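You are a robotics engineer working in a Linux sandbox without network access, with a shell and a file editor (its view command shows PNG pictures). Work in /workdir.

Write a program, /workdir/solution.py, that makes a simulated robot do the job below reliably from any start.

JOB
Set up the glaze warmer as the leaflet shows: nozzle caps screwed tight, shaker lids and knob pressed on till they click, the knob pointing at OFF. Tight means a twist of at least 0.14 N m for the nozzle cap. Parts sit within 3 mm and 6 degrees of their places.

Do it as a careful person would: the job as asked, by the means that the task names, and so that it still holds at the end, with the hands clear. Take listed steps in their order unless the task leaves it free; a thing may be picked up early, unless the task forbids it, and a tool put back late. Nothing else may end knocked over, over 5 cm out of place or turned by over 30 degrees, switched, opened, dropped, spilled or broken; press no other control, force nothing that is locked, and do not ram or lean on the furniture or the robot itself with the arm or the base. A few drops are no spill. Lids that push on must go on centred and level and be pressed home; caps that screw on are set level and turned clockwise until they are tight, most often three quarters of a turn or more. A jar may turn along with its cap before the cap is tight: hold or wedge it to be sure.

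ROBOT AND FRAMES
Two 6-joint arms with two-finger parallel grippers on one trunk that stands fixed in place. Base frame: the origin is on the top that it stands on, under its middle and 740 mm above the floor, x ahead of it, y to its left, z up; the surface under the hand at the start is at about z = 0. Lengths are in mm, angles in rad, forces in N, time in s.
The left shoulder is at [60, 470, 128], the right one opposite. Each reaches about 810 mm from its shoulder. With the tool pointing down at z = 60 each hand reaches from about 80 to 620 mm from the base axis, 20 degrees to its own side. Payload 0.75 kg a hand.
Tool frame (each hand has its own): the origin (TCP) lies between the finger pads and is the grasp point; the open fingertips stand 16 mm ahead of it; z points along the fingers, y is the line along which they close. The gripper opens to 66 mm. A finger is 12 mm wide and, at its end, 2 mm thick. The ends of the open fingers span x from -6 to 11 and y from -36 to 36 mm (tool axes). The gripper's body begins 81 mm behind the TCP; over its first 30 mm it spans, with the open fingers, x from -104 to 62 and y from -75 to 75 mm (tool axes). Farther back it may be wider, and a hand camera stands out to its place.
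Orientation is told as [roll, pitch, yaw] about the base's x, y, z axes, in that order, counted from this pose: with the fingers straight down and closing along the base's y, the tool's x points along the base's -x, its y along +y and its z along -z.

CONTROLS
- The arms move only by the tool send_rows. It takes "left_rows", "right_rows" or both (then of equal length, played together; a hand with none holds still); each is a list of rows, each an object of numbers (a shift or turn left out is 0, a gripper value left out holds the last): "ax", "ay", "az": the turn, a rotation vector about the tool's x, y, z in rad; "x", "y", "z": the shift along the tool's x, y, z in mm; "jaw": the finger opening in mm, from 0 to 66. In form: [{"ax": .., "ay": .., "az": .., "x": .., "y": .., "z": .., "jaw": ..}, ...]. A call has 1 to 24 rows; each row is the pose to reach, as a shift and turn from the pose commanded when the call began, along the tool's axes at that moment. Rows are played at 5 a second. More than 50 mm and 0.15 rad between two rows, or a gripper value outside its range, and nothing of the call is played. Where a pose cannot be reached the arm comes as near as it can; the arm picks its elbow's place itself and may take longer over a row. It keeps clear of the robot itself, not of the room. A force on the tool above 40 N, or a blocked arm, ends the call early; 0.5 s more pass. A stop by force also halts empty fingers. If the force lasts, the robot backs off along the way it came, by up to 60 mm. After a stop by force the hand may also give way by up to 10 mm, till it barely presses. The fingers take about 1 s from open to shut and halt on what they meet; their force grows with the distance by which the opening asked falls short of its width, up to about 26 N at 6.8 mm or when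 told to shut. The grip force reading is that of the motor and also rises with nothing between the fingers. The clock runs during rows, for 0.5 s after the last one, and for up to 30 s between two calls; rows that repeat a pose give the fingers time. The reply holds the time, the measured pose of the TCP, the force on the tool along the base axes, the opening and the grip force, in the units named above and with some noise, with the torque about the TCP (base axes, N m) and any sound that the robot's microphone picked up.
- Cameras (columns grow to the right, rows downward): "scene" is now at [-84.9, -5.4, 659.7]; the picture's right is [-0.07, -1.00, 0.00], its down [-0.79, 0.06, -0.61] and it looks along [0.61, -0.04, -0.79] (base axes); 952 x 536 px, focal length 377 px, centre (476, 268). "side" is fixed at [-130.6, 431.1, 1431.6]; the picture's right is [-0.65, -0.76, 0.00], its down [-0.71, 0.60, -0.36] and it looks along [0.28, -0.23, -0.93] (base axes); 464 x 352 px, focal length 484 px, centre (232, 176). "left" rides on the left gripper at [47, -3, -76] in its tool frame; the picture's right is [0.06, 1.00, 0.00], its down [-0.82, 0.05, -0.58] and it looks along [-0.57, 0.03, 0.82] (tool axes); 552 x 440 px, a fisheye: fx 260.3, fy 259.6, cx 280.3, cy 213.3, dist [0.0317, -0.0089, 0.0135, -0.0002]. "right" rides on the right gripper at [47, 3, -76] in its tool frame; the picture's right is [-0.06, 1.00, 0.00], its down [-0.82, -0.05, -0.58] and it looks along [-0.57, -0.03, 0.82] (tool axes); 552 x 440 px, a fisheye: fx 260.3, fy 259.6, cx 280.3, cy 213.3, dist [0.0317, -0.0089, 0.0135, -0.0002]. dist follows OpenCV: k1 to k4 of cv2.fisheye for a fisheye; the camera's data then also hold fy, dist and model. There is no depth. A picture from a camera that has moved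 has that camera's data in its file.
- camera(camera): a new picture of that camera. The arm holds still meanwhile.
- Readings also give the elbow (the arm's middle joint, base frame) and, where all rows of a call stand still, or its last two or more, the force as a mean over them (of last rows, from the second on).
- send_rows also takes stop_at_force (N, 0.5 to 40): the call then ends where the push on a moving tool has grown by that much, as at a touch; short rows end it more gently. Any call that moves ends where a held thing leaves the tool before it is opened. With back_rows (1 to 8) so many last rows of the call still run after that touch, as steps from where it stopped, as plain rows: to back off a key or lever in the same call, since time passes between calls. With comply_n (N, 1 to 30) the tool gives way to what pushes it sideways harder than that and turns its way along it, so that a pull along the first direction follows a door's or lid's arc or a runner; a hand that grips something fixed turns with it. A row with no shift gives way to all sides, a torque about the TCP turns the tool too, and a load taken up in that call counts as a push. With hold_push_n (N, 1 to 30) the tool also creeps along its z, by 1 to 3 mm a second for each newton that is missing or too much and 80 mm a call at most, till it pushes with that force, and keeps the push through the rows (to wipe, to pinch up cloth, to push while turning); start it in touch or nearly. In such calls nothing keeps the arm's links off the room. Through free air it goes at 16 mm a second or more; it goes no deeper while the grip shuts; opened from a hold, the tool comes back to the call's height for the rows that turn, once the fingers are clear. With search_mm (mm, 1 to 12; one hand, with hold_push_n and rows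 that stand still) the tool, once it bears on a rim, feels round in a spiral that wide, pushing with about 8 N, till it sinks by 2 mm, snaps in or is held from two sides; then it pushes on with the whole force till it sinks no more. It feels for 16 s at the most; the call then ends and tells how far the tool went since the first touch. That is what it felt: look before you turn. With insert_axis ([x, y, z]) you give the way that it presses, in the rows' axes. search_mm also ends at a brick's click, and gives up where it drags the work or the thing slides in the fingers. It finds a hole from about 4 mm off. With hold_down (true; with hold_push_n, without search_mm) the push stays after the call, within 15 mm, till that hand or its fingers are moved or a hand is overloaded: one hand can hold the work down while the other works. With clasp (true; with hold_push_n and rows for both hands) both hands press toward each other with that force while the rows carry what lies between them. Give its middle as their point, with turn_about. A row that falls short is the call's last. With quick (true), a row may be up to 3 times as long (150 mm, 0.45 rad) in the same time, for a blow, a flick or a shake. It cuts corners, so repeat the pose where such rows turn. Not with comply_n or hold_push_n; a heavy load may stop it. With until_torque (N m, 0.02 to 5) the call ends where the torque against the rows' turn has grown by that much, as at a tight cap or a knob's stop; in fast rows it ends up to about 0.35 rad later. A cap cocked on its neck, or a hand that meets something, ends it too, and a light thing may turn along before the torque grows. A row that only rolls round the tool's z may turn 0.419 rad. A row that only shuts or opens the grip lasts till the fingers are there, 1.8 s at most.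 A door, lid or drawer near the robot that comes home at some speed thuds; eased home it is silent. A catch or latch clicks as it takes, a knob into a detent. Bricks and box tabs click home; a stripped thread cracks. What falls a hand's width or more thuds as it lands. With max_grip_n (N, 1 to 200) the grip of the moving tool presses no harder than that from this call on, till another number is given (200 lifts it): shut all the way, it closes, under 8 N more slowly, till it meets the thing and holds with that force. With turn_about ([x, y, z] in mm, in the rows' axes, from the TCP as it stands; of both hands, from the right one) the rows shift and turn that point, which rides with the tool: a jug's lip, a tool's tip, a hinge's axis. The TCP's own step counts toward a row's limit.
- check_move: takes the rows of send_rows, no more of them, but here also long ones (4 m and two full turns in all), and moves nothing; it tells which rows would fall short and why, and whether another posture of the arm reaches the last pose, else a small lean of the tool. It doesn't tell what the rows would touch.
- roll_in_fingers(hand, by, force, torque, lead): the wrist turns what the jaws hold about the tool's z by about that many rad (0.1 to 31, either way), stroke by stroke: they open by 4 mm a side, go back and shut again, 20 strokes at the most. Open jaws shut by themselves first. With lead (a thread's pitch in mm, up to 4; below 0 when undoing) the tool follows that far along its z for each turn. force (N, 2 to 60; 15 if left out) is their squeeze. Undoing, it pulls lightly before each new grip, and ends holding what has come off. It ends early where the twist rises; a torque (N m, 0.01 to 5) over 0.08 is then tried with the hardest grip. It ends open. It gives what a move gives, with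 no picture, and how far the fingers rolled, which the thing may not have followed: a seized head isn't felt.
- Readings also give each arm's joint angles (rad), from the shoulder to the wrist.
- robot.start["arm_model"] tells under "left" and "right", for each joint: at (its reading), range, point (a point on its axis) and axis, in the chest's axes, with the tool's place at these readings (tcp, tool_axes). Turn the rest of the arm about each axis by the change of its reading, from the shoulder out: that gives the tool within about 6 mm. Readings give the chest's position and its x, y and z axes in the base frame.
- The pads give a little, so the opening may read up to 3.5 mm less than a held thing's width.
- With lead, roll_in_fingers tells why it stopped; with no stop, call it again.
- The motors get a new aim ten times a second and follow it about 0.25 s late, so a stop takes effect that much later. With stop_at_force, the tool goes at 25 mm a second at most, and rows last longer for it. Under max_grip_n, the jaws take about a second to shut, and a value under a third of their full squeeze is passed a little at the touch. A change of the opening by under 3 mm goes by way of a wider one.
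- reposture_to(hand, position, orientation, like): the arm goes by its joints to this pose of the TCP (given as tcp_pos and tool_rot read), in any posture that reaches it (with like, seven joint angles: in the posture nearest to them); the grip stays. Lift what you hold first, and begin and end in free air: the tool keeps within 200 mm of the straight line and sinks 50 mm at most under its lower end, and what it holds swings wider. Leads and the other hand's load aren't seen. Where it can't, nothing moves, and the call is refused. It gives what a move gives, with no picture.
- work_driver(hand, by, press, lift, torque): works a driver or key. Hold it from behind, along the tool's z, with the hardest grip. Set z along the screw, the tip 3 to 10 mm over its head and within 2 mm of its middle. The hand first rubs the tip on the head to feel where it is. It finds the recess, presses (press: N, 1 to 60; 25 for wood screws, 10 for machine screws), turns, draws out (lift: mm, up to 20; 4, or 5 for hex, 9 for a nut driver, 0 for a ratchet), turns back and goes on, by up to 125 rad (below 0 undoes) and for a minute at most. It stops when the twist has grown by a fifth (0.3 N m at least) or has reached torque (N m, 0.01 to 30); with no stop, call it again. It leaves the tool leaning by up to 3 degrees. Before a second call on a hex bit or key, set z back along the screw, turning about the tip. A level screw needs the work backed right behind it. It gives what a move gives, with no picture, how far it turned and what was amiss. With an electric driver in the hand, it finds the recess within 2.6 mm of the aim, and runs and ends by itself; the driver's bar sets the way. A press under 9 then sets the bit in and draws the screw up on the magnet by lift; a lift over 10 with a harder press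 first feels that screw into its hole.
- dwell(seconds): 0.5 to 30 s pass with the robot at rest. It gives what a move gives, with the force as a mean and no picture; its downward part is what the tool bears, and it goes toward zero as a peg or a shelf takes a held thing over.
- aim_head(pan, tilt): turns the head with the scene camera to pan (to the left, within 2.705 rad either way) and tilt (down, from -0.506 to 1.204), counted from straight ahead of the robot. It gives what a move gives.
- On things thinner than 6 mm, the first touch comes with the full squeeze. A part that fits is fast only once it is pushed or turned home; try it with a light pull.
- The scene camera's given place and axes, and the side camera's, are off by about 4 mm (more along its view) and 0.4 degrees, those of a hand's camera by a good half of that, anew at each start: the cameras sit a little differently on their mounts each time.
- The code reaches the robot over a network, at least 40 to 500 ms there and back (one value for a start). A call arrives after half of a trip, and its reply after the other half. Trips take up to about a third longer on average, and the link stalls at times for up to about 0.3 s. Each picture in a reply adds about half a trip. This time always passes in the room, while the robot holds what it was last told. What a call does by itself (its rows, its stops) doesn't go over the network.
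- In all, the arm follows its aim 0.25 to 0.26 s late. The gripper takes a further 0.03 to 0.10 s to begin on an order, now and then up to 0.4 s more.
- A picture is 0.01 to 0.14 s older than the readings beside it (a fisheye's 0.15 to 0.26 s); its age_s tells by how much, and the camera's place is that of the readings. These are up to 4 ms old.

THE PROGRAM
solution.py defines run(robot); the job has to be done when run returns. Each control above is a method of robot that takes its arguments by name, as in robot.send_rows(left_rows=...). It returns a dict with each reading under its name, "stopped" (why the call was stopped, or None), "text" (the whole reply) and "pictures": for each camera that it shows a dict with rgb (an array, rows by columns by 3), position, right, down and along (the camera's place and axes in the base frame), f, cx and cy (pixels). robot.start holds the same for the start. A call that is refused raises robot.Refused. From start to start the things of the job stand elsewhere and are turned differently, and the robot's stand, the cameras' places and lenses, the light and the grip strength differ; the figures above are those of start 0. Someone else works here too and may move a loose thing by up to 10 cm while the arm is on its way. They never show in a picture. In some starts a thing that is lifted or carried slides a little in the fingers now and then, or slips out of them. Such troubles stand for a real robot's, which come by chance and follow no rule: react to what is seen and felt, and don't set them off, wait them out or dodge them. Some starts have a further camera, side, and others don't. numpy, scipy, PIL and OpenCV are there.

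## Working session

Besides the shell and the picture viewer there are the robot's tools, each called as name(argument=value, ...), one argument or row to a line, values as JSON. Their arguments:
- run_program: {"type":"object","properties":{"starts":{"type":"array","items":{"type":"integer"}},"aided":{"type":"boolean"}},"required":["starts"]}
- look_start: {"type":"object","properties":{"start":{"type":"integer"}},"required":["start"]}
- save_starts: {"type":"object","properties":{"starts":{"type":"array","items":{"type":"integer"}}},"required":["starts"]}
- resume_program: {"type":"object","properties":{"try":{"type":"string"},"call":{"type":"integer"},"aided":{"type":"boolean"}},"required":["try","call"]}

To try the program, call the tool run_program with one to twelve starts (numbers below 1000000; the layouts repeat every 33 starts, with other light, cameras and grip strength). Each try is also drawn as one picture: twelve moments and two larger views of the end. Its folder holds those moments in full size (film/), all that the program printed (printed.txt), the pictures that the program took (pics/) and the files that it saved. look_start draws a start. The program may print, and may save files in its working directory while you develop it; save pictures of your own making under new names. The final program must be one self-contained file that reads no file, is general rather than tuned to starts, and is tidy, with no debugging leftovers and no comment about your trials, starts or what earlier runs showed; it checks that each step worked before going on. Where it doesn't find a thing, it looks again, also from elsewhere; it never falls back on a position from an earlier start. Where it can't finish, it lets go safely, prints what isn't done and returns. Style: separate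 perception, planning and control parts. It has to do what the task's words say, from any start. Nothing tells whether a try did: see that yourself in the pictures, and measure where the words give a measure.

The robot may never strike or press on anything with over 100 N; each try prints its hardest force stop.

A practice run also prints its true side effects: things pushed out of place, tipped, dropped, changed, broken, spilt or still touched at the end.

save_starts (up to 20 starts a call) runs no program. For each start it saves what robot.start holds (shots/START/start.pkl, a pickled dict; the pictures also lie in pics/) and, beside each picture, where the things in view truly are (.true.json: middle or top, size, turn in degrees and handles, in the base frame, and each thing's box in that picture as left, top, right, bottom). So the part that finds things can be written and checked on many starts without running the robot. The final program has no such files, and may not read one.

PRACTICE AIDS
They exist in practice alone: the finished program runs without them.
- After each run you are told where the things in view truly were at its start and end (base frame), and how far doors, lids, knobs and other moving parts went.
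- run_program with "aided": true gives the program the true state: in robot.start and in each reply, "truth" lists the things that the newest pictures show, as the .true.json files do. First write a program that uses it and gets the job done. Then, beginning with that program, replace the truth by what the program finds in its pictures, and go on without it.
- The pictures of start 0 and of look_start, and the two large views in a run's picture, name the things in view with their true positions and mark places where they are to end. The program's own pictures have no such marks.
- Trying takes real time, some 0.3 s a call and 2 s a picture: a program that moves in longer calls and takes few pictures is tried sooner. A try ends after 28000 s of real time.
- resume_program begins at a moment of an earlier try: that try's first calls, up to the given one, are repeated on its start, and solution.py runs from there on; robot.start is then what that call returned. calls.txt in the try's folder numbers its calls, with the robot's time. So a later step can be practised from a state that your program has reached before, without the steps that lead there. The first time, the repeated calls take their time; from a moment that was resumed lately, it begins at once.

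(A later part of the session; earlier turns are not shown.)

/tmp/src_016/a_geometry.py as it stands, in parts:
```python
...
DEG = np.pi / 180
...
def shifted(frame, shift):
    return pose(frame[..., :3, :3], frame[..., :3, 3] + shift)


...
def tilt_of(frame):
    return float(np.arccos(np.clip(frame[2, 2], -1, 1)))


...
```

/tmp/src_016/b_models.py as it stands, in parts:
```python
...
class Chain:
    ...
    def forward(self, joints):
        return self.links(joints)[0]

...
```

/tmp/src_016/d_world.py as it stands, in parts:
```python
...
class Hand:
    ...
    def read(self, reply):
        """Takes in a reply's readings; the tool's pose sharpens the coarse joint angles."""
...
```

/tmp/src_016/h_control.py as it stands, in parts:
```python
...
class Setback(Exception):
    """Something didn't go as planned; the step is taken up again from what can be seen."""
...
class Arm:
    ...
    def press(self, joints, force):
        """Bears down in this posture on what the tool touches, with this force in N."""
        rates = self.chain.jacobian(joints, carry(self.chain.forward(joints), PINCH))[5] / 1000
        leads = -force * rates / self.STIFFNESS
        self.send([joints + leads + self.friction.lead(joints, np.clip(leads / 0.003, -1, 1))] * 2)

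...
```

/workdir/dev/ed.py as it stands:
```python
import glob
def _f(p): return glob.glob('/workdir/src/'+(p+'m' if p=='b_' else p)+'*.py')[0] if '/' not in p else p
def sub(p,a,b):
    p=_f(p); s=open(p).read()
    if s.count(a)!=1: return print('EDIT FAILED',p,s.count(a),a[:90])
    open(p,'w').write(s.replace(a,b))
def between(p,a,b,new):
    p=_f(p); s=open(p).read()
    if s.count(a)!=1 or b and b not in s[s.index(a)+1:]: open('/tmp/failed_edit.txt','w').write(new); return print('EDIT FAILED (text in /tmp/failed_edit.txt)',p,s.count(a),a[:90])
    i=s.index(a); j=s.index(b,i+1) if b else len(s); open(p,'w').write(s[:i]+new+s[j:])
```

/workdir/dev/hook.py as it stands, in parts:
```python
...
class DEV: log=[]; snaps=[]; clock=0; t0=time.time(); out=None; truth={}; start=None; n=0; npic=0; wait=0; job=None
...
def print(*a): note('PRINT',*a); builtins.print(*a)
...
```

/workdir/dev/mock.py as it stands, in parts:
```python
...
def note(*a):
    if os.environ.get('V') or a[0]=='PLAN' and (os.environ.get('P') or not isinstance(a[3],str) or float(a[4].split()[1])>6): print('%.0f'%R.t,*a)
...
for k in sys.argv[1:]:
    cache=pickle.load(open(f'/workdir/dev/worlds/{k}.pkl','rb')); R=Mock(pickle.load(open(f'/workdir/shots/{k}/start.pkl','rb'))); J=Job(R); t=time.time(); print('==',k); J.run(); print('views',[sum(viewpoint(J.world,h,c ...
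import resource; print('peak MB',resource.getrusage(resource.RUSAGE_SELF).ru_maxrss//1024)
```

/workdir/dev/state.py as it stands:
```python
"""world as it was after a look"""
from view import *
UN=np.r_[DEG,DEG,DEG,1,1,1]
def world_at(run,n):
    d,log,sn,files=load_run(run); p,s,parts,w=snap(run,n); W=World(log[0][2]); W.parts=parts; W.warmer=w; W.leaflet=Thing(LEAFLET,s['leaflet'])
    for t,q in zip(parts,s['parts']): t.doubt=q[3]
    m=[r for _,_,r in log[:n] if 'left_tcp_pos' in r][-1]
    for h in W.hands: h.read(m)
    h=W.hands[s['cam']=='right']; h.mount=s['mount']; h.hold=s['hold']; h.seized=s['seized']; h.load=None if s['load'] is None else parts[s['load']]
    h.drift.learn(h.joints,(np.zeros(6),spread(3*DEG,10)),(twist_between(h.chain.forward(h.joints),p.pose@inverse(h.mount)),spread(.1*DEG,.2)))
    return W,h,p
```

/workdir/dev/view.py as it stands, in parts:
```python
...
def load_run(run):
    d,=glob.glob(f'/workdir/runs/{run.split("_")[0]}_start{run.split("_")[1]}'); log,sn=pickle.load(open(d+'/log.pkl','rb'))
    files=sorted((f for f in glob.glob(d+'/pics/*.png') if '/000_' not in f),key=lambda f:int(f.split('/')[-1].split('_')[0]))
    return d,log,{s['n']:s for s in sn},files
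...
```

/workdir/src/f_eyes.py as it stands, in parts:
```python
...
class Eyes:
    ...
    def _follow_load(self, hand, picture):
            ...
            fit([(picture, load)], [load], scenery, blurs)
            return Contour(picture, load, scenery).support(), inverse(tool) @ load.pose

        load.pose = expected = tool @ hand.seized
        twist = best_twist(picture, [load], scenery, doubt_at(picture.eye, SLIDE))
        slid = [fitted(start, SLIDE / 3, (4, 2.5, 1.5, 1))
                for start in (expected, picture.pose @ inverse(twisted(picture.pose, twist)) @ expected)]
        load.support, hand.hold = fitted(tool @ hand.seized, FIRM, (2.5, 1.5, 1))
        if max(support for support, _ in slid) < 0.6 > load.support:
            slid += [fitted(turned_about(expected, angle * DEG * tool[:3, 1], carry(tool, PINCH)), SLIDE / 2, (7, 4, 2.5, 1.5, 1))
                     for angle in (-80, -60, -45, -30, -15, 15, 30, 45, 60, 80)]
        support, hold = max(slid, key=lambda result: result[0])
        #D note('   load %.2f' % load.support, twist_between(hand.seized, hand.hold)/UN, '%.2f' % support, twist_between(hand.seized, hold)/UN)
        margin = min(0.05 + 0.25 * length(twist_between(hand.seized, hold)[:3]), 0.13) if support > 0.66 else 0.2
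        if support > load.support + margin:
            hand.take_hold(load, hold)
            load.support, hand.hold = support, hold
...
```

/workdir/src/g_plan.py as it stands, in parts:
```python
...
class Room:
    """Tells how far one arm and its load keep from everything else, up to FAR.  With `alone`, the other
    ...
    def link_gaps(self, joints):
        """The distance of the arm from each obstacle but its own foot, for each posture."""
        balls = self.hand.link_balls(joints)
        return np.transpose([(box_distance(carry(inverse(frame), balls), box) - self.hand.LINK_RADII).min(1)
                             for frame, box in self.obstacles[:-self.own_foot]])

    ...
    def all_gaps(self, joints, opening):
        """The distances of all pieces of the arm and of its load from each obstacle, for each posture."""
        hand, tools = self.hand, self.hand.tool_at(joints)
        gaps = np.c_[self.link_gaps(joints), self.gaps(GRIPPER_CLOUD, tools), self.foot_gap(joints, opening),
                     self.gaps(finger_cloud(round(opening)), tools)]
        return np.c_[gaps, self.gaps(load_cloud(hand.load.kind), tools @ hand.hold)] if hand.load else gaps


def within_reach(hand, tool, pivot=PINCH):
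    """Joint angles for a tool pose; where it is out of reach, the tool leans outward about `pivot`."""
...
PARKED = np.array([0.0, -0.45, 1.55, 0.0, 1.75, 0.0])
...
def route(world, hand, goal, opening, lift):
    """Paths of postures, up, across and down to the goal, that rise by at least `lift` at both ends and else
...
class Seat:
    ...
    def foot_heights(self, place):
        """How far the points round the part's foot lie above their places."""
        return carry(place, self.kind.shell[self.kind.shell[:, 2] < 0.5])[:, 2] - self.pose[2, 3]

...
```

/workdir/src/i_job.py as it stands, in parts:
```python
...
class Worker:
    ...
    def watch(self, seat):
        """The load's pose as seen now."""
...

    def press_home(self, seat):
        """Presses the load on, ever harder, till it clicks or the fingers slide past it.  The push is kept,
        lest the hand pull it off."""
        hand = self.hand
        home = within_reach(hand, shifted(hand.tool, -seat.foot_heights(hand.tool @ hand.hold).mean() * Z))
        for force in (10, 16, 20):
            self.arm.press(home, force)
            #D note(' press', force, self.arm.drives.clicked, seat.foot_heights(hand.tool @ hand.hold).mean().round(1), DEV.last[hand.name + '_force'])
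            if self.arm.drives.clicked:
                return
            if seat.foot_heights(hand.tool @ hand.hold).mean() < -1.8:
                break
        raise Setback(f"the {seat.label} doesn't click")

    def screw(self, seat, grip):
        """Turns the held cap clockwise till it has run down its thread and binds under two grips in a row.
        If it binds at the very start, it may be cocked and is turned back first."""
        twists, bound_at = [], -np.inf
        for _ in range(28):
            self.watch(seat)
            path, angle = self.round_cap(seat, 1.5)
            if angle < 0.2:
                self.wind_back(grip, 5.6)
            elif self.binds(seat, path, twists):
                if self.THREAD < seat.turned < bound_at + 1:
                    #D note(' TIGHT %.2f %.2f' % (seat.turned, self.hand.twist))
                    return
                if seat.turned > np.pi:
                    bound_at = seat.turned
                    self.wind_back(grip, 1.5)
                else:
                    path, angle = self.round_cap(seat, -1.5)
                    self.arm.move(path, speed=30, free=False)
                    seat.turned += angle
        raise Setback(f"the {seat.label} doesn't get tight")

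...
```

```bash
cd /workdir && cat > /tmp/e2.py <<'E'
import sys; sys.path.insert(0,'/workdir/dev')
from ed import *
sub('f_','if max(support for support, _ in slid) < 0.6 > load.support:','if load.support < 0.6 and max(support for support, _ in slid) < 0.8:')
between('i_','''    def press_home(self, seat):''','''    def screw(self, seat, grip):''','''    def press_home(self, seat):
        """Presses the load on, ever harder as long as it is seen to sit level, till it clicks.  The push is
        kept, lest the hand pull it off."""
        hand, place = self.hand, self.hand.tool @ self.hand.hold
        for force in (10, 16, 22):
            height = seat.foot_heights(place).mean()
            if tilt_of(place) > 7 * DEG or height < -3:
                break
            self.arm.press(within_reach(hand, shifted(hand.tool, -height * Z)), force)
            #D note(' press', force, self.arm.drives.clicked, seat.foot_heights(hand.tool @ hand.hold).mean().round(1), DEV.last[hand.name + '_force'])
            if self.arm.drives.clicked:
                return
            place = self.watch(seat)
        raise Setback(f"the {seat.label} doesn't click")

''')
E
python3 /tmp/e2.py; cat src/e_search.py
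```

```text
# ======================================================================================
# Perception: finding things in pictures
# ======================================================================================

RANDOM = np.random.default_rng(1)
SEARCH_AREA = lattice(np.arange(-60, 760, 4), np.arange(-800, 800, 4), [0])


def edge_directions(picture, *blurs):
    """Per pixel, how clearly an edge runs there, as a vector at twice the angle of its normal."""
    image = cv2.GaussianBlur(picture.contrast, (0, 0), 0.7)
    across, down = (cv2.Sobel(image, -1, *order) / (8 * image[..., :1]) for order in ((1, 0), (0, 1)))
    a, b, c = ((first * second).sum(2) for first, second in ((across, across), (across, down), (down, down)))
    energy = a + c
    strength = picture.valid / (0.5 * energy + cv2.GaussianBlur(energy, (0, 0), 2.5) + (0.5 * EDGE_SLOPE) ** 2)
    sharp = np.dstack([(a - c) * strength, 2 * b * strength])
    return [cv2.GaussianBlur(sharp, (0, 0), blur) * np.float32(np.hypot(blur, 1.2) / 2) for blur in blurs]


def doubled(normals):
    """Unit vectors at twice the angle."""
    across, down = normals[..., 0], normals[..., 1]
    return np.stack([across ** 2 - down ** 2, 2 * across * down], axis=-1)


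def best_twist(picture, bodies, scenery, doubt):
    """The twist of a camera, within `doubt`, after which the bodies' contours best run along edges."""
    contours = [Contour(picture, body, scenery, 150 if body.kind is WARMER else 20 + 100 // len(bodies)) for body in bodies]
    contours = [contour for contour in contours if len(contour)]
    if not contours:
        return np.zeros(6)
    points = np.vstack([carry(contour.body.pose, contour.points) for contour in contours]) - picture.eye
    weights = np.concatenate([contour.extent for contour in contours])
    wanted = doubled(np.vstack([contour.normals for contour in contours])) * weights[:, None] / (weights.sum() + 100)
    directions, root = edge_directions(picture, 2.5)[0], np.linalg.cholesky(doubt)
    draws = 1.3 * RANDOM.normal(size=(1000, 6)) * RANDOM.choice([0.4, 1], (1000, 1))
    for width in (0.35, 0.2, 0.1, 0):
        twists = draws @ root.T
        moved = np.float32(points - twists[:, None, 3:]) @ np.float32(turn(twists[:, :3]) @ picture.pose[:3, :3])
        scores = (sample(directions, picture.image_of(moved)) * wanted).sum((1, 2)) - 0.001 * (draws ** 2).sum(1)
        draws = np.repeat(draws[np.argsort(-scores)[:15]], 15, axis=0) + width * RANDOM.normal(size=(225, 6))
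    return root @ draws[0]


class Aspects:
    """How a kind of thing looks from all round: sample points of its skin and of its contours."""
    HEIGHTS, ANGLES = np.linspace(-0.995, 0.995, 200), 2.399963 * np.arange(200)
    DIRECTIONS = np.c_[np.sqrt(1 - HEIGHTS ** 2) * np.cos(ANGLES), np.sqrt(1 - HEIGHTS ** 2) * np.sin(ANGLES), HEIGHTS]

    def __init__(self, kind):
        self.kind, self.body = kind, Body(kind.solids, np.eye(4))
        shape = len(self.DIRECTIONS), int(30 + kind.radius * 0.6)
        self.skin, self.edges, self.tangents = np.zeros((3, *shape, 3), np.float32)
        self.materials, self.areas = np.zeros(shape, int), np.zeros(shape[0])

    def toward(self, eyes):
        """The numbers of the aspects that are seen from these places in the thing's frame."""
        numbers = ((eyes - self.kind.centre) @ self.DIRECTIONS.T).argmax(1)
        for number in np.unique(numbers[self.areas[numbers] == 0]):
            self._draw(number)
        return numbers

    def _draw(self, number):
        kind, direction, count = self.kind, self.DIRECTIONS[number], self.skin.shape[1]
        eye = kind.centre + direction * (200 + kind.radius * 1.5)
        screen = kind.radius * (2 * (np.outer(np.arange(12 * count), [0.754878, 0.569840]) % 1) - 1)
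        rays = unit(kind.centre + screen @ turn(swing(Z, direction))[:, :2].T - eye)
        points, spans = self.body.outline(eye)
        sight = unit(points - eye)
        aside = unit(cross(sight, spans))
        depth, materials = cast([self.body], eye, np.r_[rays, sight, unit(points + aside - eye), unit(points - aside - eye)])
        hits = np.flatnonzero(materials[:len(rays)] >= 0)
        chosen = np.resize(hits, count)
        self.skin[number], self.materials[number] = eye + rays[chosen] * depth[chosen, None], materials[chosen]
        self.areas[number] = 4 * kind.radius ** 2 * len(hits) / len(rays)
        _, left, right = materials[len(rays):].reshape(3, -1)
        shown = depth[len(rays):len(rays) + len(points)] > length(points - eye) - 1.5
        extent = np.cumsum(shown * length(cross(sight, spans)) * np.where(left == right, 0.3, 1))
        chosen = np.searchsorted(extent, (np.arange(count) + 0.5) * extent[-1] / count)
        self.edges[number], self.tangents[number] = points[chosen], unit(spans[chosen])


aspects_of = functools.cache(Aspects)


class Evidence:
    """What a picture shows beyond the bodies that are accounted for."""

    def __init__(self, picture, bodies, elsewhere=UNKNOWN):
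        self.picture = picture
        columns, rows = (np.arange(0.5, size, 2) for size in picture.size)
        self.rays = picture.rays(lattice(rows, columns)[:, ::-1])
        self.depth = np.full((len(rows), len(columns)), np.inf)
        self.materials = np.full(self.depth.shape, elsewhere)
        self.directions = edge_directions(picture, 3.5, 2, 1)
        self.account_for(bodies)

    def account_for(self, bodies):
        depth, materials = (image.reshape(self.depth.shape) for image in cast(bodies, self.picture.eye, self.rays))
        nearer = depth < self.depth
        self.depth[nearer], self.materials[nearer] = depth[nearer], materials[nearer]
        self.expected = np.full(self.picture.valid.shape, -9, np.float32)
        for material in np.unique(self.materials):
            zone = cv2.resize(cv2.dilate(np.uint8(self.materials == material), disc(1)), tuple(self.picture.size)) > 0
            self.expected[zone] = np.maximum(self.expected[zone], PALETTE.log[self.picture.colours[zone], material])

    def odds(self, material):
        """Per pixel, the log odds that it shows this material instead of what is expected."""
        return np.clip(PALETTE.log[self.picture.colours, material] - self.expected, -3, 3) * self.picture.valid

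    def heat(self, material, places):
        """The log odds for a material round each place, and whether the place is in view."""
        _, row, column, seen = self._spots(carry(inverse(self.picture.pose), places).astype(np.float32))
        return np.array([seen * cv2.blur(np.maximum(self.odds(material), -1), (5, 5))[row, column], seen])

    def weigh(self, kind, poses, sharpness):
        """For each pose: the weight of what is in view of the thing, and times that weight the mean
        log odds of its colours and the mean strength of its edges."""
        picture, aspects, result = self.picture, aspects_of(kind), np.zeros((3, len(poses)))
        middles = picture.project(carry(poses, kind.centre))
        near = np.flatnonzero(np.all((middles > -kind.radius) & (middles < picture.size + kind.radius), axis=1))
        if not len(near):
            return result
        local = (inverse(picture.pose) @ poses[near]).astype(np.float32)
        numbers = aspects.toward(-np.einsum("nij,ni->nj", local[:, :3, :3], local[:, :3, 3]))
        points = carry(local, aspects.skin[numbers])
        _, row, column, seen = self._spots(points)
        odds = PALETTE.log[picture.colours[row, column], aspects.materials[numbers]] - self.expected[row, column]
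        size = aspects.areas[numbers] * picture.focal[0] / np.maximum(length(points[:, 0]), 100)
        result[:2, near] = size * seen.mean(1), size * (seen * np.clip(odds, -3, 3)).mean(1)
        pixels, _, _, seen = self._spots(carry(local, aspects.edges[numbers]))
        along = unit(picture.image_of(carry(local, aspects.edges[numbers] + aspects.tangents[numbers])) - pixels)
        strength = -(sample(self.directions[sharpness], pixels) * doubled(along)).sum(-1)
        result[2, near] = result[0, near] * (seen * np.maximum(strength, -0.1)).sum(1) / (seen.sum(1) + 2)
        return result

    def overflow(self, contour):
        """The share of a silhouette beyond which the thing's colour goes on, unaccounted for."""
        piece, side = np.nonzero(contour.materials < 0)
        beyond = contour.pixels[piece] + contour.normals[piece] * (9 * side - 4.5)[:, None]
        odds = PALETTE.log[nearest(self.picture.colours, beyond), contour.body.kind.colour] - nearest(self.expected, beyond)
        return np.sum((odds > 1.5) & self.picture.shows(beyond)) / (len(piece) + 1)

    def _spots(self, points):
        """Where points of the camera's frame show, and whether they are in plain view."""
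        picture = self.picture
        pixels = picture.image_of(points)
        column, row = (np.clip(pixels[..., k] + 0.5, 0, picture.size[k] - 1).astype(int) for k in range(2))
        inside = (column > 0) & (row > 0) & (column < picture.size[0] - 1) & (row < picture.size[1] - 1)
        return pixels, row, column, inside & picture.valid[row, column] & (length(points) < self.depth[row // 2, column // 2] + 5)


@dataclass(eq=False)
class Sighting:
    """A thing as it may lie: how much of the pictures it explains, how well its colours suit on
    average, and the share of its contours that lie on edges."""
    thing: Thing
    score: float
    suits: float
    support: float

    @property
    def merit(self):
        return self.score * self.support ** 3

    def reaches(self, standard):
        """Less is asked of the insert, whose edges get lost in its glare."""
        needed = max(standard - 0.18, 0.4) if self.thing.kind is INSERT else standard
        return self.suits > 0 and self.support + 0.08 * min(self.suits - 2, 0) > needed


class Search:
    """Finds things in a set of pictures by trying poses and comparing colours, then edges."""

    def __init__(self, world, views):
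        self.world, self.views = world, views

    def _scores(self, kind, poses, sharpness=2):
        weight, colours, edges = sum(view.weigh(kind, poses, sharpness) for view in self.views)
        return np.maximum(colours + 0.3 * weight, 0) * (0.05 + np.maximum(edges, 0) / (weight + 50)) ** (1 + sharpness / 2)

    def _likely_places(self, kind, count, near, within):
        """Places above the table at which the pictures agree on the kind's colour, unaccounted for."""
        under_leaflet = footprint_distance(carry(inverse(self.world.leaflet.pose), SEARCH_AREA), (0, 500, -211, 211, 0, 0, 0)) < 0
        places = SEARCH_AREA[(length((SEARCH_AREA - near)[:, :2]) < within) & ~under_leaflet]
        heights = {round(self.world.lowered(kind, pose(rest, -1e4 * X))[2] @ np.r_[kind.centre, 1], -1) for rest in self.world.rests(kind)}
        places = np.vstack([places + (self.world.ground(places) + height)[:, None] * Z for height in heights])
        heat, weight = sum(view.heat(kind.colour, places) for view in self.views)
        weights = np.maximum(heat / (weight + 0.7) - 0.15, 0) ** 2
        if not weights.any():
            return places[:0]
        cells = np.unique(places[:, :2] // (2 * kind.radius) @ [1, 1000], return_inverse=True)[1]
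        weights = weights / (np.bincount(cells, weights)[cells] + 3) ** 0.7
        return places[RANDOM.choice(len(places), count, p=weights / weights.sum())] + RANDOM.normal(size=(count, 3)) * 2

    def _scattered(self, kind, places):
        """Random resting poses with some part of the thing at each place; on a step, most lean downhill."""
        rests = RANDOM.choice(self.world.rests(kind), len(places))
        rotations = about(2, RANDOM.uniform(-np.pi, np.pi, len(places))) @ rests
        anchors = (RANDOM.choice(kind.outside, len(places)) - kind.centre) * RANDOM.random((len(places), 1))
        middles = places - np.einsum("nij,nj->ni", rotations, anchors)
        points = carry(pose(rotations), kind.outside[:32] - kind.centre)
        ground = self.world.ground(points + middles[:, None])
        uphill = unit(np.einsum("ni,nij->nj", ground - ground.mean(1, keepdims=True), points) * [1, 1, 0])
        angles = np.maximum(RANDOM.uniform(-0.4, 1, (len(places), 1)), 0) * 17 / kind.radius
        rotations = turn(cross(uphill, Z) * angles) @ rotations
        return self.world.lowered(kind, pose(rotations, middles - rotations @ kind.centre))

    def _jittered(self, kind, poses, width):
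        widths = width * RANDOM.choice([0.4, 1, 2.5], (len(poses), 1))
        turns = RANDOM.normal(size=(len(poses), 3)) * widths * min(0.5, 15 / kind.radius)
        turns[RANDOM.random(len(poses)) < 0.6, :2] = 0
        turns[RANDOM.random(len(poses)) < 0.1] = np.pi * Z
        rotations = turn(turns) @ poses[:, :3, :3]
        middles = carry(poses, kind.centre) + RANDOM.normal(size=turns.shape) * widths * (2.5 + 0.07 * kind.radius)
        return self.world.lowered(kind, pose(rotations, middles - rotations @ kind.centre))

    def _climb(self, kind, crowds):
        """The best pose near each crowd of poses, with its score."""
        for sharpness, width, keep in ((0, 1, 10), (0, 0.8, 8), (1, 0.5, 6), (1, 0.3, 4), (2, 0.15, 3), (2, 0, 1)):
            scores = self._scores(kind, crowds.reshape(-1, 4, 4), sharpness).reshape(crowds.shape[:2])
            best = crowds[np.arange(len(crowds))[:, None], np.argsort(-scores, axis=1)[:, :keep]]
            young = np.repeat(best, 14, axis=1)
            crowds = np.concatenate([best, self._jittered(kind, young.reshape(-1, 4, 4), width).reshape(young.shape)], 1)
        return crowds[:, 0], scores.max(1)

    def sightings(self, kind, count, near, within):
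        """The likeliest poses of such a thing at up to `count` places."""
        places = self._likely_places(kind, 3000 if within > 200 else 1500, near, within)
        if not len(places):
            return []
        poses = self._scattered(kind, places)
        middles, scores, crowds = carry(poses, kind.centre), self._scores(kind, poses, 0), []
        least = 0.1 * scores.max()
        while len(crowds) < count * (len(self.world.rests(kind)) + 1) and scores.max() > least:
            first = scores.argmax()
            close = np.flatnonzero((length(middles - middles[first]) < min(1.2 * kind.radius, 45))
                                   & (poses[:, 2, :3] @ poses[first, 2, :3] > 0.8))
            best = poses[np.resize(close[np.argsort(-scores[close])], 12)]
            crowds.append(np.r_[best, self._jittered(kind, np.repeat(best, 10, axis=0), 1)])
            scores[close] = 0
        if not crowds:
            return []
        poses, scores = self._climb(kind, np.array(crowds))
        return [self.examine(kind, poses[k]) for k in np.argsort(-scores)[:count] if scores[k] > 0.15 * scores.max()]

    def examine(self, kind, place):
        """Fits a thing to the edges from about this pose on, both lying flat and propped up."""
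        flat, propped = Thing(kind, self.world.nearest_rest(kind, place)), Thing(kind, place)
        propped.doubt = spread(12 * DEG, 8)
        self._fit(propped, (3, 2, 1.2), [(propped, self._touching)])
        rest = self.world.nearest_rest(kind, propped.pose)
        flat.pose = max(flat.pose, rest, key=lambda choice: self._scores(kind, choice[None], 1)[0])
        flat.doubt = spread([0.1 * DEG, 0.1 * DEG, 12 * DEG], [8, 8, 0.15])
        self._fit(flat, (3, 2, 1.2))
        flat, propped = self.rate(flat), self.rate(propped)
        slant = length(twist_between(rest, propped.thing.pose)[:3])
        on_step = np.ptp(self.world.ground(carry(propped.thing.pose, kind.outside))) > 0
        propped.support -= (0.02 if on_step else 0.06 + 0.2 * slant) + 0.5 * max(slant - 0.75, 0)
        return propped if propped.support > flat.support else flat

    def _touching(self, thing):
        points = carry(thing.pose, thing.kind.outside)
        gaps = points[:, 2] - self.world.ground(points)
        return np.r_[cross(points[gaps.argmin()] - thing.pose[:3, 3], Z), Z] / 1.5, gaps.min() / 1.5

    def _views_of(self, thing):
        points = carry(thing.pose, thing.kind.outside)
        return [view for view in self.views if view.picture.shows(view.picture.project(points)).mean() > 0.25]

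    def _fit(self, thing, blurs, ties=()):
        fit([(view.picture, thing) for view in self._views_of(thing)], [thing], self.world.scenery(), blurs, ties)

    def rate(self, thing):
        total, weight = 0.0, 10.0
        for view in self._views_of(thing):
            contour = Contour(view.picture, thing, self.world.scenery())
            if len(contour):
                total += contour.extent.sum() * (contour.support() - 0.5 * view.overflow(contour))
                weight += contour.extent.sum()
        return self.rescored(Sighting(thing, 0, 0, total / weight))

    def rescored(self, sighting):
        thing = sighting.thing
        weight, score, _ = sum(view.weigh(thing.kind, thing.pose[None], 2)[:, 0] for view in self.views)
        return Sighting(thing, score, score / (weight + 20), sighting.support)

    def is_free(self, thing):
        """Whether no known thing takes up the same room."""
        return all(min(box_distance(carry(inverse(a.pose) @ b.pose, b.kind.outside), box).min() for box in a.kind.bounds) > -6
                   for other in self.world.standing() if not other.seated for a, b in ((thing, other), (other, thing)))

    def find(self, parts, standard, near, within):
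        """Gives missing parts the poses that explain the pictures best, the clearest first."""
        waiting = [part for part in parts if not part.known]
        kinds = [part.kind for part in waiting]
        rivals = [sighting for kind in dict.fromkeys(kinds)
                  for sighting in self.sightings(kind, kinds.count(kind) + 3, near, within)]
        while True:
            rivals = [rival for rival in rivals if rival.reaches(standard) and rival.thing.kind in kinds and self.is_free(rival.thing)]
            if not rivals:
                return
            best = max(rivals, key=lambda rival: rival.merit)
            part = waiting.pop(kinds.index(best.thing.kind))
            kinds.remove(part.kind)
            part.pose, part.known, part.support = best.thing.pose, True, best.support
            part.doubt = 2 * best.thing.doubt + spread([0, 0, 1 * DEG], [1, 1, 0])
            for view in self.views:
                view.account_for([part])
            rivals = [self.rescored(rival) for rival in rivals if rival is not best]


def find_warmer(world, picture):
    """Finds the warmer with its board, and the leaflet, in a picture of the scene."""
    view = Evidence(picture, [world.robot], TABLE)
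    wood = np.flatnonzero((view.odds(WOOD)[::2, ::2].ravel() > 2) & (view.rays[:, 2] < -0.5))
    if len(wood) < 500:
        return False
    middle = np.median(picture.eye - view.rays[wood] * picture.eye[2] / view.rays[wood, 2:], axis=0)
    draws = np.r_[middle[0] - 50, middle[1], 0] + RANDOM.normal(size=(1500, 3)) * [40, 90, 0.15]
    for width in (1, 0.5, 0.25, 0.12, 0):
        poses = pose(about(2, draws[:, 2]), draws * [1, 1, 0])
        best = np.argsort(-view.weigh(WARMER, poses, 0)[1])[:10]
        draws = np.repeat(draws[best], 20, axis=0) + width * RANDOM.normal(size=(200, 3)) * [12, 12, 0.03]
    warmer = world.warmer
    warmer.pose, warmer.doubt = poses[best[0]], spread([1e-4, 1e-4, 0.015], [10, 10, 0.01])
    arm = lever(picture.eye - warmer.pose[:3, 3])
    twist = best_twist(picture, [warmer], [], arm @ warmer.doubt @ arm.T)
    warmer.pose = picture.pose @ inverse(twisted(picture.pose, twist)) @ warmer.pose
    fit([(picture, warmer)], [picture, warmer], [], (4, 3, 2, 1.4, 1))
    warmer.pose = pose(about(2, heading(warmer.pose[:3, 0])), warmer.pose[:3, 3] * [1, 1, 0])
    warmer.doubt = spread(1e-4, 1e-2)
    warmer.known = Contour(picture, warmer).support() > 0.3
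    if warmer.known:
        find_leaflet(world, picture)
    return warmer.known


def find_leaflet(world, picture):
    leaflet, directions = world.leaflet, edge_directions(picture, 2)[0]
    leaflet.pose, leaflet.known = world.warmer.pose @ LEAFLET_POSE, True
    contour = Contour(picture, leaflet, [world.warmer], 100)
    poses = twisted(leaflet.pose, RANDOM.normal(size=(4000, 6)) * [0, 0, 0.03, 10, 30, 0])
    scores = sample(directions, picture.project(carry(poses, contour.points))) * doubled(contour.normals)
    leaflet.pose, leaflet.doubt = poses[scores.sum((1, 2)).argmax()], spread([1e-4, 1e-4, 0.02], [6, 6, 0.01])
    fit([(picture, leaflet)], [leaflet], [world.warmer], (3, 2, 1.2))
```

```bash
cd /workdir && cat src/b_models.py
```

```text
DOWN = np.diag([-1.0, 1.0, -1.0])
PINCH = np.array([3.7, 0.0, 11.0])
TOWARD_CAMERA = unit([43, 0, -87])
FULL_GAP, EMPTY_GAP = 66.0, 1.5
FISHEYE_CIRCLE = 280
GRIPPER_ROW = 405
EDGE_SLOPE = 0.05


@dataclass(eq=False)
class Grip:
    """A way to hold a part: the tool's pose in the part's frame, the width held, a penalty, and the breadth
    of the flat `face` under each pad.  Fingers that come at such a face askew need `spare` width."""
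    pose: np.ndarray
    width: float
    cost: float = 0.0
    face: float = 0.0
    spare: float = 0.0


def grips(point, width, headings, tilts, cost=0.0):
    """Grips that pinch a part at `point`, from above and leaning to either side (degrees)."""
    rotations = [turn(Z * angle * DEG) @ turn(Y * tilt * DEG) @ DOWN
                 for angle in headings for tilt in sorted({*tilts, *np.negative(tilts)})]
    return [Grip(pose(rotation, point - rotation @ PINCH), width, cost) for rotation in rotations]


def side_on(choices, penalty, blind=20 * DEG):
    """The grips, with a penalty on those in which the hand's camera sees the part end-on."""
    return [replace(grip, cost=grip.cost + penalty * (grip.pose[2, :3] @ TOWARD_CAMERA > np.cos(blind))) for grip in choices]


@dataclass(eq=False)
class Kind:
    """A sort of thing.  Its frame has the origin under its middle and z up as it is mounted."""
    name: str
    solids: list
    colour: int
    bounds: list                    # rounded boxes that enclose it: x0, x1, y0, y1, z0, z1, corner radius
    folds: int = 1                  # how many turns about z leave it as it is; ROUND for all
    rests: tuple = ((0, 0),)        # how it can lie on a level top: tilt and spin in degrees
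    grips: list = field(default_factory=list)
    squat: bool = False             # whether it falls back onto its foot when let go at a slant
    flat_topped: bool = False       # whether it can stand on its head

    def __post_init__(self):
        self.bounds = np.array(self.bounds, float)
        self.rests = [turn(Y * tilt * DEG) @ turn(Z * spin * DEG) for tilt, spin in self.rests]
        self.spins = np.array([pose(turn(Z * 2 * np.pi * k / self.folds)) for k in range(self.folds)])
        corners = np.vstack([solid.corners for solid in self.solids])
        self.centre = (corners.min(0) + corners.max(0)) / 2
        self.radius = length(corners - self.centre).max()
        self.shell = corners[ConvexHull(corners).vertices]
        edges = np.vstack([solid.points for solid in self.solids])
        self.outside = np.r_[farthest_apart(self.shell, 32), farthest_apart(edges, 72)]


def nearest_spin(kind, place, like):
    """Among the poses that leave a thing just as `place` does, the one nearest to `like`."""
    relative = place[:3, :3].T @ like[:3, :3]
    spin = np.arctan2(relative[1, 0] - relative[0, 1], relative[0, 0] + relative[1, 1])
    return place @ pose(about(2, spin if kind.folds == ROUND else spin - wrapped(spin, 2 * np.pi / kind.folds)))


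ROUND = 24
LEANS = (0, 15, 30, 45, 60, 75, 90, 110, 130)

INSERT = Kind(
    "water insert",
    [lathe([(0, 0, PAN), (4, 0, PAN, 107.5, 34), *arc(3, 59.6, 1, 0, 180, PAN, 107.5, 34), (0, 4, PAN, 107.5, 34),
            (0, 4, PAN)], steps=2, pitch=4.1),
     *[lathe([(1.5, 59.6, PAN, 15.9, 0), *arc(0, 84.5, 1.5, 0, 90, PAN, 15.9, 0)], (0, y, 0), 2) for y in (-36.2, 36.2)]],
    PAN, [(-111.5, 111.5, -38, 38, 0, 52, 0), (-111.5, 111.5, 35.5, 38, 0, 61, 0), (-111.5, 111.5, -38, -35.5, 0, 61, 0),
          (-111.5, -109, -38, 38, 0, 61, 0), (109, 111.5, -38, 38, 0, 61, 0), (-17.5, 17.5, 34.5, 38, 0, 86, 0),
          (-17.5, 17.5, -38, -34.5, 0, 86, 0)], folds=2,
    grips=grips((0, 36.2, 72), 4, (0, 180), (0, 12, 24)))

WELLS = (-74.8, -15, 44.9)
PLATE = Kind(
    "well plate",
    [blocks([(1, -107.4, 107.4, -33.2, 33.2, 0, 3.8), (0, 85.7, 91.7, -3, 3, 0, 3.8)]
            + [(0, x - 21.7, x + 21.7, -21.7, 21.7, 0, 3.8) for x in WELLS]
            + [(1, x - 2.5, x + 2.5, -17.5, 17.5, 0, 22) for x in (-45, 15)], BLACK, 4.1)],
    BLACK, [(-108, 108, -34, 34, 0, 4, 0), (-48, -42, -18, 18, 0, 22, 0), (12, 18, -18, 18, 0, 22, 0)],
    grips=grips((15, 0, 14), 5, (90, 270), (0, 12, 24)) + grips((-45, 0, 14), 5, (90, 270), (0, 12, 24), 2))


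def bottle(name, colour):
    profile = [(0, 0, colour), (9.6, 0, colour, 11.4, 11.4), (9.6, 83.5, WHITE, 11.4, 11.4), (9.6, 92, WHITE, 11.4, 11.4),
               (11, 99, WHITE, 8.2, 8.2), (15, 103, WHITE), (15.8, 106, WHITE), (11.9, 106, WHITE),
               *arc(10.6, 116.7, 1.3, 0, 180, WHITE), (9.3, 114.6, colour), (0, 114.6, colour)]
    choices = side_on(grips((0, 0, 84), 42, (0,), LEANS[:3]) + grips((0, 0, 68), 42, (0,), LEANS[2:]), 2)
    for height, tilts, cost in ((42, LEANS[4:], 0), (25, LEANS[4:], 4), (11, LEANS[6:], 8)):
        choices += grips((0, 0, height), 42, (0,), tilts, cost)
    return Kind(f"{name} bottle", [lathe(profile, steps=5)], colour,
                [(-21, 21, -21, 21, 0, 102, 9), (-13, 13, -13, 13, 0, 118, 13)], folds=4, rests=((0, 0), (90, 0)),
                grips=[replace(grip, face=18) for grip in choices], flat_topped=True)


def shaker(name, colour):
    profile = [(0, 0, colour), (19.95, 0, colour), (19.95, 44.5, WHITE), (19.95, 51.7, WHITE), (17.9, 51.7, WHITE),
               *arc(16.9, 59, 1, 0, 180, WHITE), (15.9, 54, colour), (0, 54, colour)]
    end_to_end = [Grip(turned_about(grip.pose, np.pi / 2 * X, 30 * Z), grip.width, 16, face=36)
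                  for grip in grips(30 * Z, 60, (0, 180), (0,))]
    return Kind(f"{name} shaker", [lathe(profile)], colour, [(-20, 20, -20, 20, 0, 60, 20)], folds=ROUND,
                rests=((0, 0), (90, 0)), grips=side_on(grips((0, 0, 36), 40, (0,), LEANS), 2) + end_to_end, flat_topped=True)


BOTTLES = [bottle("chocolate", BROWN), bottle("strawberry", PINK), bottle("pandan", GREEN)]
SHAKERS = [shaker("red", RED), shaker("yellow", YELLOW), shaker("blue", BLUE)]

CAP_GRIP = (0, 0, 10), 32.6
CAP = Kind(
    "nozzle cap",
    [lathe([(r, z, WHITE) for r, z in
            ((0, 14), (13.5, 14), (13.5, 0), (16.2, 0), (15.9, 15.8), (6, 16.1), (2, 42), (0, 42))])],
    WHITE, [(-16.5, 16.5, -16.5, 16.5, 0, 17, 16.5), (-5, 5, -5, 5, 0, 42, 5)], folds=ROUND,
    rests=((0, 0), (90, 0), (117, 0)), grips=grips(*CAP_GRIP, (0,), LEANS + (7,)), squat=True)

LID = Kind(
    "shaker lid",
    [lathe([(r, z, STEEL) for r, z in ((0, 0), (21.5, 0), (21.5, 13.1), (16.5, 16), (0, 16))], steps=8)],
    STEEL, [(-21.5, 21.5, -21.5, 21.5, 0, 16, 21.5)], folds=ROUND,
    grips=grips((0, 0, 8), 43, (0,), LEANS[:4]), squat=True)
# The lid's top has one hole in the middle and two rings of holes round it.
LID_TOP, HOLE_PITCH = 16.0, 6.0

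THERMOMETER = Kind(
    "thermometer",
    [lathe([(r, z, STEEL) for r, z in
            ((0, 0), (1.2, 0), (2.4, 12), (2.4, 42), (7, 42), (7, 66.5), (16.2, 66.5), (16.2, 77), (0, 77))], steps=6)],
    STEEL, [(-16.5, 16.5, -16.5, 16.5, 66, 77, 16.5), (-7, 7, -7, 7, 42, 66, 7), (-3, 3, -3, 3, 0, 42, 3)],
    folds=ROUND, rests=((77.3, 0),), grips=side_on(grips((0, 0, 71.5), 33, (0,), LEANS + (38,)), 6, 35 * DEG)
    + grips((0, 0, 52), 14, (0,), LEANS[3:], 12) + grips((0, 0, 34), 5, (0,), LEANS[4:], 18), flat_topped=True)

KNOB = Kind(
    "heat knob",
    [lathe([(0, 0, BLACK), (16, 0, BLACK), (16, 5.2, BLACK), (0, 5.2, BLACK)]),
     hull([(x, y, z) for x, y in ((-15.2, -6), (-15.2, 6), (9.2, -6), (9.2, 6), (18.4, 0)) for z in (5.2, 21)], BLACK),
     patch(1.5, 16, -1.7, 1.7, 21.2, WHITE)],
    BLACK, [(-16, 16, -16, 16, 0, 6, 16), (-15, 19, -6.5, 6.5, 0, 21, 3)], rests=((0, 0), (121, 90), (121, -90)),
    grips=grips((0, 0, 15), 12.4, (0, 180), LEANS[:6])
    + grips((0.5, 0, 6), 33.5, (55, 72, 90, 108, 125, -55, -72, -90, -108, -125), LEANS[4:] + (150,), 2),
    squat=True)

PRESSED = (LID, KNOB)

BOARD_TOP, DECK_TOP, WARMER_TOP = 12.0, 44.0, 92.0
RINGS = [(-53.2, y, DECK_TOP) for y in (98.2, 38.2, -21.8)]
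SHAFT = (-44.1, -92, DECK_TOP)
# For parts that the warmer holds closely: where the foot sits, the height of the top, and the play of that.
BERTHS = {PLATE: ((42.1, 0, 86), 4, (2.5, 3.5, 0.6)),
          **{kind: (ring, 60, (0.9, 0.9, 0.6)) for kind, ring in zip(SHAKERS, RINGS)}}

WARMER = Kind(
    "warmer",
    [blocks([(1, -89.6, 89.6, -134, 134, BOARD_TOP, DECK_TOP), (1, -5.2, 89.6, -134, 134, BOARD_TOP, WARMER_TOP - 0.3),
             (0, 3.2, 81, -113.4, 113.4, 34, WARMER_TOP - 0.3)], CREAM, 4),
     *[lathe([(24.6, 0, kind.colour), (24.6, 11, kind.colour), (20.7, 11, kind.colour), (20.7, 0, kind.colour)], place)
       for place, kind in zip(RINGS, SHAKERS)],
     *[Solid([[(-5.4, y + 15, 80.3), (-5.4, y - 15, 80.3), (-5.4, y - 15, 87.5), (-5.4, y + 15, 87.5)]], kind.colour)
       for y, kind in zip((75, 15, -45), BOTTLES)],
     patch(-85.9, -9.5, -126.5, -57, DECK_TOP + 0.3, BLACK),
     lathe([(7.9, 0, STEEL), (7.9, 1.6, STEEL), (2.4, 1.6, STEEL), (2.4, 12.2, STEEL), (0, 12.2, STEEL)], SHAFT, 4),
     lathe([(10, 0, WOOD, 144.7, 409.6), (10, BOARD_TOP, WOOD, 144.7, 409.6), (0, BOARD_TOP, WOOD)], (50, 0, 0), 3, 7.3),
     lathe([(12, BOARD_TOP, WOOD), (12, 58, WOOD), (3.5, 58, BLACK), (0, 58, BLACK)], (170, -330, 0), 5)],
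    CREAM, [(-105, 205, -420, 420, 0, BOARD_TOP, 10), (20, 70, 190, 380, 0, 20, 0), (-90, 90, -135, 135, 0, DECK_TOP, 0),
            (-6, 90, -135, 135, 0, WARMER_TOP, 0), (158, 182, -342, -318, 0, 58, 12), (-47, -41, -95, -89, 0, 56, 3),
            *[(x - 24.5, x + 24.5, y - 24.5, y + 24.5, 0, z + 11, 24.5) for x, y, z in RINGS]])
GROUND_BOXES = 4

LEAFLET = Kind(
    "leaflet", [hull([(x, y, z) for y in (-211, 211) for x, z in ((0, 0), (0, 304), (2, 0), (2, 304))], UNKNOWN, 6.1)],
    UNKNOWN, [(0, 160, -212, 212, 0, 305, 0)])
LEAFLET_POSE = pose(turn(Y * 0.5), (219, 0, 0))

# The table top, the wall to the left of the warmer and the wall behind it, in the warmer's frame.
TABLE_TOP = patch(-700, 420, -1200, 625, 0, TABLE, 500)
ROOM_BOUNDS = np.array([(-2e3, 2e3, -2e3, 2e3, -500, 0, 0), (-2e3, 2e3, 617, 2e3, 0, 2e3, 0), (415, 2e3, -2e3, 2e3, 0, 2e3, 0)])

# The finger on the tool's +y side, with y counted from its pad, as two convex pieces.
FINGER = [np.array([(8.6, 0, 16.5), (-1.2, 0, 16.5), (8.6, 2.2, 16.5), (-1.2, 2.2, 16.5),
                    (-27.5, 7.3, -55), (-21, 23, -55), (19, 23.3, -34), (19, 5, -34)]),
          np.array([(x, y, z) for y in (6, 25.5) for x, z in ((20, -36), (28, -47), (29, -55), (21, -82), (-17, -82), (-17, -55))])]
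FINGER_SOLIDS = [hull(points, BLACK, 6) for points in FINGER]
# Pieces of a finger's silhouette in its hand's camera, each with the finger on its right.
FINGER_LINES = np.array([[(14.7, 14.8, -13.4), (9.4, 3.9, 12.6)], [(6.2, 0, 16.6), (1.2, 0, 16.6)],
                         [(-3.3, 0.6, 10.8), (-25, 6.6, -48.2)]])
# Boxes round the rest of the gripper in the tool's frame: rail, camera, bracket and motor.
GRIPPER_BOXES = [(-32, 32, -75, 75, -125, -81), (33, 62, -17, 17, -110, -66), (-104, -30, -30, 30, -150, -88),
                 (-40, 40, -42, 42, -215, -120)]
# Upright cylinders round the arms' feet and the head's mast: x, y, radius and height.
ROBOT_POSTS = [(60, 470, 110, 22), (60, -470, 110, 22), (60, 470, 75, 160), (60, -470, 75, 160),
               (-80, 470, 95, 75), (-80, -470, 95, 75), (0, 0, 52, 45), (-10, 0, 28, 140), (-40, 0, 30, 280)]
MAST = (-45, 0, 45, 720)
# Balls (x, y, z and radius, each also mirrored in y) by which the robot keeps a gripper off its own arm's
# foot: on a finger, with y counted from its pad, on the gripper's body, and round the waist's axis.
FINGER_BALLS = np.array([(3, 1, 1, 9), (-21, 20, -36, 3), (19, 19, -43, 6), (1, 2, -31, 17)])
BODY_BALLS = np.array([(-2, 51, -88, 27), (-49, 14, -101, 20), (50, 0, -80, 12)])
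FOOT_BALLS = np.array([(-12, 60, 64, 54), (63, 29, 61, 51), (48, 46, 59, 53), (-33, 46, 56, 64)])


class Chain:
    """The kinematics of one arm: waist, shoulder, elbow, forearm roll, wrist pitch and wrist roll."""
    UPPER, CRANK, FORE, HAND = 305.85, 0.19595, 300.0, 199.74
    LOW = np.array([-2.9, -1.7, 0.45, -2.6, 0.25, -2.94])
    HIGH = np.array([2.9, 1.2, 2.9, 2.6, 2.16, 2.94])

    def __init__(self, shoulder):
        self.shoulder = np.asarray(shoulder, float)
        self.sense = -np.sign(self.shoulder[1])

    def links(self, joints):
        """The tool's pose, the joints' axes, and a point on each axis."""
        waist, shoulder, elbow, roll, pitch, wrist = np.moveaxis(joints, -1, 0)
        base = about(2, self.sense * waist)
        forearm = base @ about(1, shoulder + elbow) @ about(2, self.sense * roll)
        tool = forearm @ about(1, pitch) @ about(2, self.sense * wrist)
        middle = self.shoulder + self.UPPER * (base @ about(1, shoulder + self.CRANK))[..., 2]
        end = middle + self.FORE * forearm[..., 2]
        axes = [self.sense * base[..., 2], base[..., 1], base[..., 1],
                self.sense * forearm[..., 2], forearm[..., 1], self.sense * tool[..., 2]]
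        start = np.broadcast_to(self.shoulder, end.shape)
        return pose(tool, end + self.HAND * tool[..., 2]), np.stack(axes, -2), np.stack([start, start, middle, end, end, end], -2)

    def forward(self, joints):
        return self.links(joints)[0]

    def jacobian(self, joints, point=None):
        """The twist about `point` (or the tool's origin) per radian of each joint."""
        tool, axes, places = self.links(joints)
        return np.c_[axes, cross(axes, (tool[:3, 3] if point is None else point) - places)].T

    def solve(self, tools):
        """Joint angles for tool poses.  Out of reach, the elbow's angle falls below its range."""
        reach = tools[..., :3, 3] - self.HAND * tools[..., :3, 2] - self.shoulder
        span = length(reach)
        waist = np.arctan2(reach[..., 1], reach[..., 0])
        bend = np.arccos(np.clip((span ** 2 - self.UPPER ** 2 - self.FORE ** 2) / (2 * self.UPPER * self.FORE), -1, 1))
        lean = np.arccos(reach[..., 2] / span) - np.arctan2(self.FORE * np.sin(bend), self.UPPER + self.FORE * np.cos(bend))
        rest = np.swapaxes(about(2, waist) @ about(1, lean + bend), -1, -2) @ tools[..., :3, :3]
        beyond = np.maximum(span - self.UPPER - self.FORE, 0) / 100
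        return np.stack([self.sense * waist, lean - self.CRANK, bend + self.CRANK - beyond,
                         self.sense * np.arctan2(rest[..., 1, 2], rest[..., 0, 2]),
                         np.arccos(np.clip(rest[..., 2, 2], -1, 1)),
                         self.sense * np.arctan2(rest[..., 2, 1], -rest[..., 2, 0])], axis=-1)

    def slack(self, joints):
        """How far the joints are from their nearest limit; negative beyond it."""
        return np.minimum(joints - self.LOW, self.HIGH - joints).min(-1)
```

```bash
cd /workdir && python3 - <<'E'
import sys; sys.path.insert(0,'/workdir/dev')
from ed import *
sub('b_','''# The lid's top has one hole in the middle and two rings of holes round it.
LID_TOP, HOLE_PITCH = 16.0, 6.0
''','')
E
grep -n "LID_TOP\|HOLE_PITCH" src/*.py; cat dev/drops.py; python3 dev/drops.py 013 014 015 016 | cut -c1-200 | tail -50
```

```text
src/c_picture.py:199:    GRID = lattice(np.arange(-20, 20, 0.25), np.arange(-20, 20, 0.25), [LID_TOP]).reshape(160, 160, 3)
src/c_picture.py:211:        radii = np.minimum(np.rint(abs(offsets) / HOLE_PITCH), 2) * HOLE_PITCH
src/c_picture.py:218:            self.points = np.repeat([(hole.real, hole.imag, LID_TOP) for hole in ideal[middle, found]], 2, axis=0)
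import sys; sys.path.insert(0,'/workdir/dev')
from lib import *
import re
for r in sys.argv[1:]:
  for d in sorted(glob.glob(f'/workdir/runs/{r}_*')):
    try: lines=open(d+'/notes.txt').read().split('\n'); log,sn=pickle.load(open(d+'/log.pkl','rb'))
    except Exception: continue
    for i,l in enumerate(lines):
        if 'left the tool' in l and 'in mount' not in l:
            n=int(l.split()[0]); before=[x for x in lines[:i] if '   pic' in x][-1]; m=re.search(r'pic \d+ (.*?) true (\[.*?\] tilt \d+)',before)
            after=[x for x in lines[i:] if '   pic' in x and m[1] in x][:1]
            h='left' if 'left hand' in l else 'right'; rows=log[n][1][h+'_rows']
            print(d[-11:],n,l.split()[1],m[1],m[2],'->',re.search(r'true (\[.*?\] tilt \d+)',after[0])[1] if after else None,l.split('PRINT')[1][11:19],'of',len(rows),'tcp',log[n-1][2].get(h+'_tcp_pos'),log[n][2][h+'_tcp_pos'],'thud' if 'thud' in log[n][2]['text'] else '')Traceback (most recent call last):
  File "/workdir/dev/drops.py", line 2, in <module>
    from lib import *
  File "/workdir/dev/lib.py", line 4, in <module>
    for _f in sorted(glob.glob('/workdir/src/*.py')): exec(compile(open(_f).read(),_f,'exec'))
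                                                      ~~~~^^^^^^^^^^^^^^^^^^^^^^^^^^^^^^^^^^^^
  File "/workdir/src/c_picture.py", line 197, in <module>
    class Holes:
    ...<29 lines>...
            return points, -moved, 3 / (1 + (moved / (2 * blur)) ** 2), rates
  File "/workdir/src/c_picture.py", line 199, in Holes
    GRID = lattice(np.arange(-20, 20, 0.25), np.arange(-20, 20, 0.25), [LID_TOP]).reshape(160, 160, 3)
                                                                        ^^^^^^^
NameError: name 'LID_TOP' is not defined
```

```bash
cd /workdir && cat > /tmp/k7.py <<'E'
import sys; sys.path.insert(0,'dev')
from state import *
np.set_printoptions(precision=1,suppress=True,linewidth=220)
W,h,p=world_at('016_34',145)
d,log,sn,files=load_run('016_34')
h.read(log[146][2]); t=time.time()
legs,free=route(W,h,PARKED,h.gap,0); print(free,time.time()-t)
R=Room(W,h)
for leg in legs: print(h.chain.forward(leg)[::3,:3,3].round(0).tolist()); print('links',R.link_gaps(leg).min(1)[::2]); print('all',R.all_gaps(leg,h.gap).min(1)[::2])
E
OMP_NUM_THREADS=1 python3 /tmp/k7.py; (OMP_NUM_THREADS=1 timeout 500 python3 -u dev/mock.py 1 5 > /tmp/m1.txt 2>&1 &  OMP_NUM_THREADS=1 timeout 500 python3 -u dev/mock.py 12 19 > /tmp/m2.txt 2>&1; wait; tail -n 8 /tmp/m1.txt /tmp/m2.txt | cut -c1-200)
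```

```text
==> /tmp/m1.txt <==
  File "/workdir/solution.py", line 797, in <module>
    
    ...<29 lines>...
        def match(self, blur):
  File "/workdir/solution.py", line 799, in Holes
    class Holes:
    
NameError: name 'LID_TOP' is not defined

==> /tmp/m2.txt <==
  File "/workdir/solution.py", line 797, in <module>
    
    ...<29 lines>...
        def match(self, blur):
  File "/workdir/solution.py", line 799, in Holes
    class Holes:
    
NameError: name 'LID_TOP' is not definedTraceback (most recent call last):
  File "/tmp/k7.py", line 2, in <module>
    from state import *
  File "/workdir/dev/state.py", line 2, in <module>
    from view import *
  File "/workdir/dev/view.py", line 3, in <module>
    from lib import *
  File "/workdir/dev/lib.py", line 4, in <module>
    for _f in sorted(glob.glob('/workdir/src/*.py')): exec(compile(open(_f).read(),_f,'exec'))
                                                      ~~~~^^^^^^^^^^^^^^^^^^^^^^^^^^^^^^^^^^^^
  File "/workdir/src/c_picture.py", line 197, in <module>
    class Holes:
    ...<29 lines>...
            return points, -moved, 3 / (1 + (moved / (2 * blur)) ** 2), rates
  File "/workdir/src/c_picture.py", line 199, in Holes
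    GRID = lattice(np.arange(-20, 20, 0.25), np.arange(-20, 20, 0.25), [LID_TOP]).reshape(160, 160, 3)
                                                                        ^^^^^^^
NameError: name 'LID_TOP' is not defined
```

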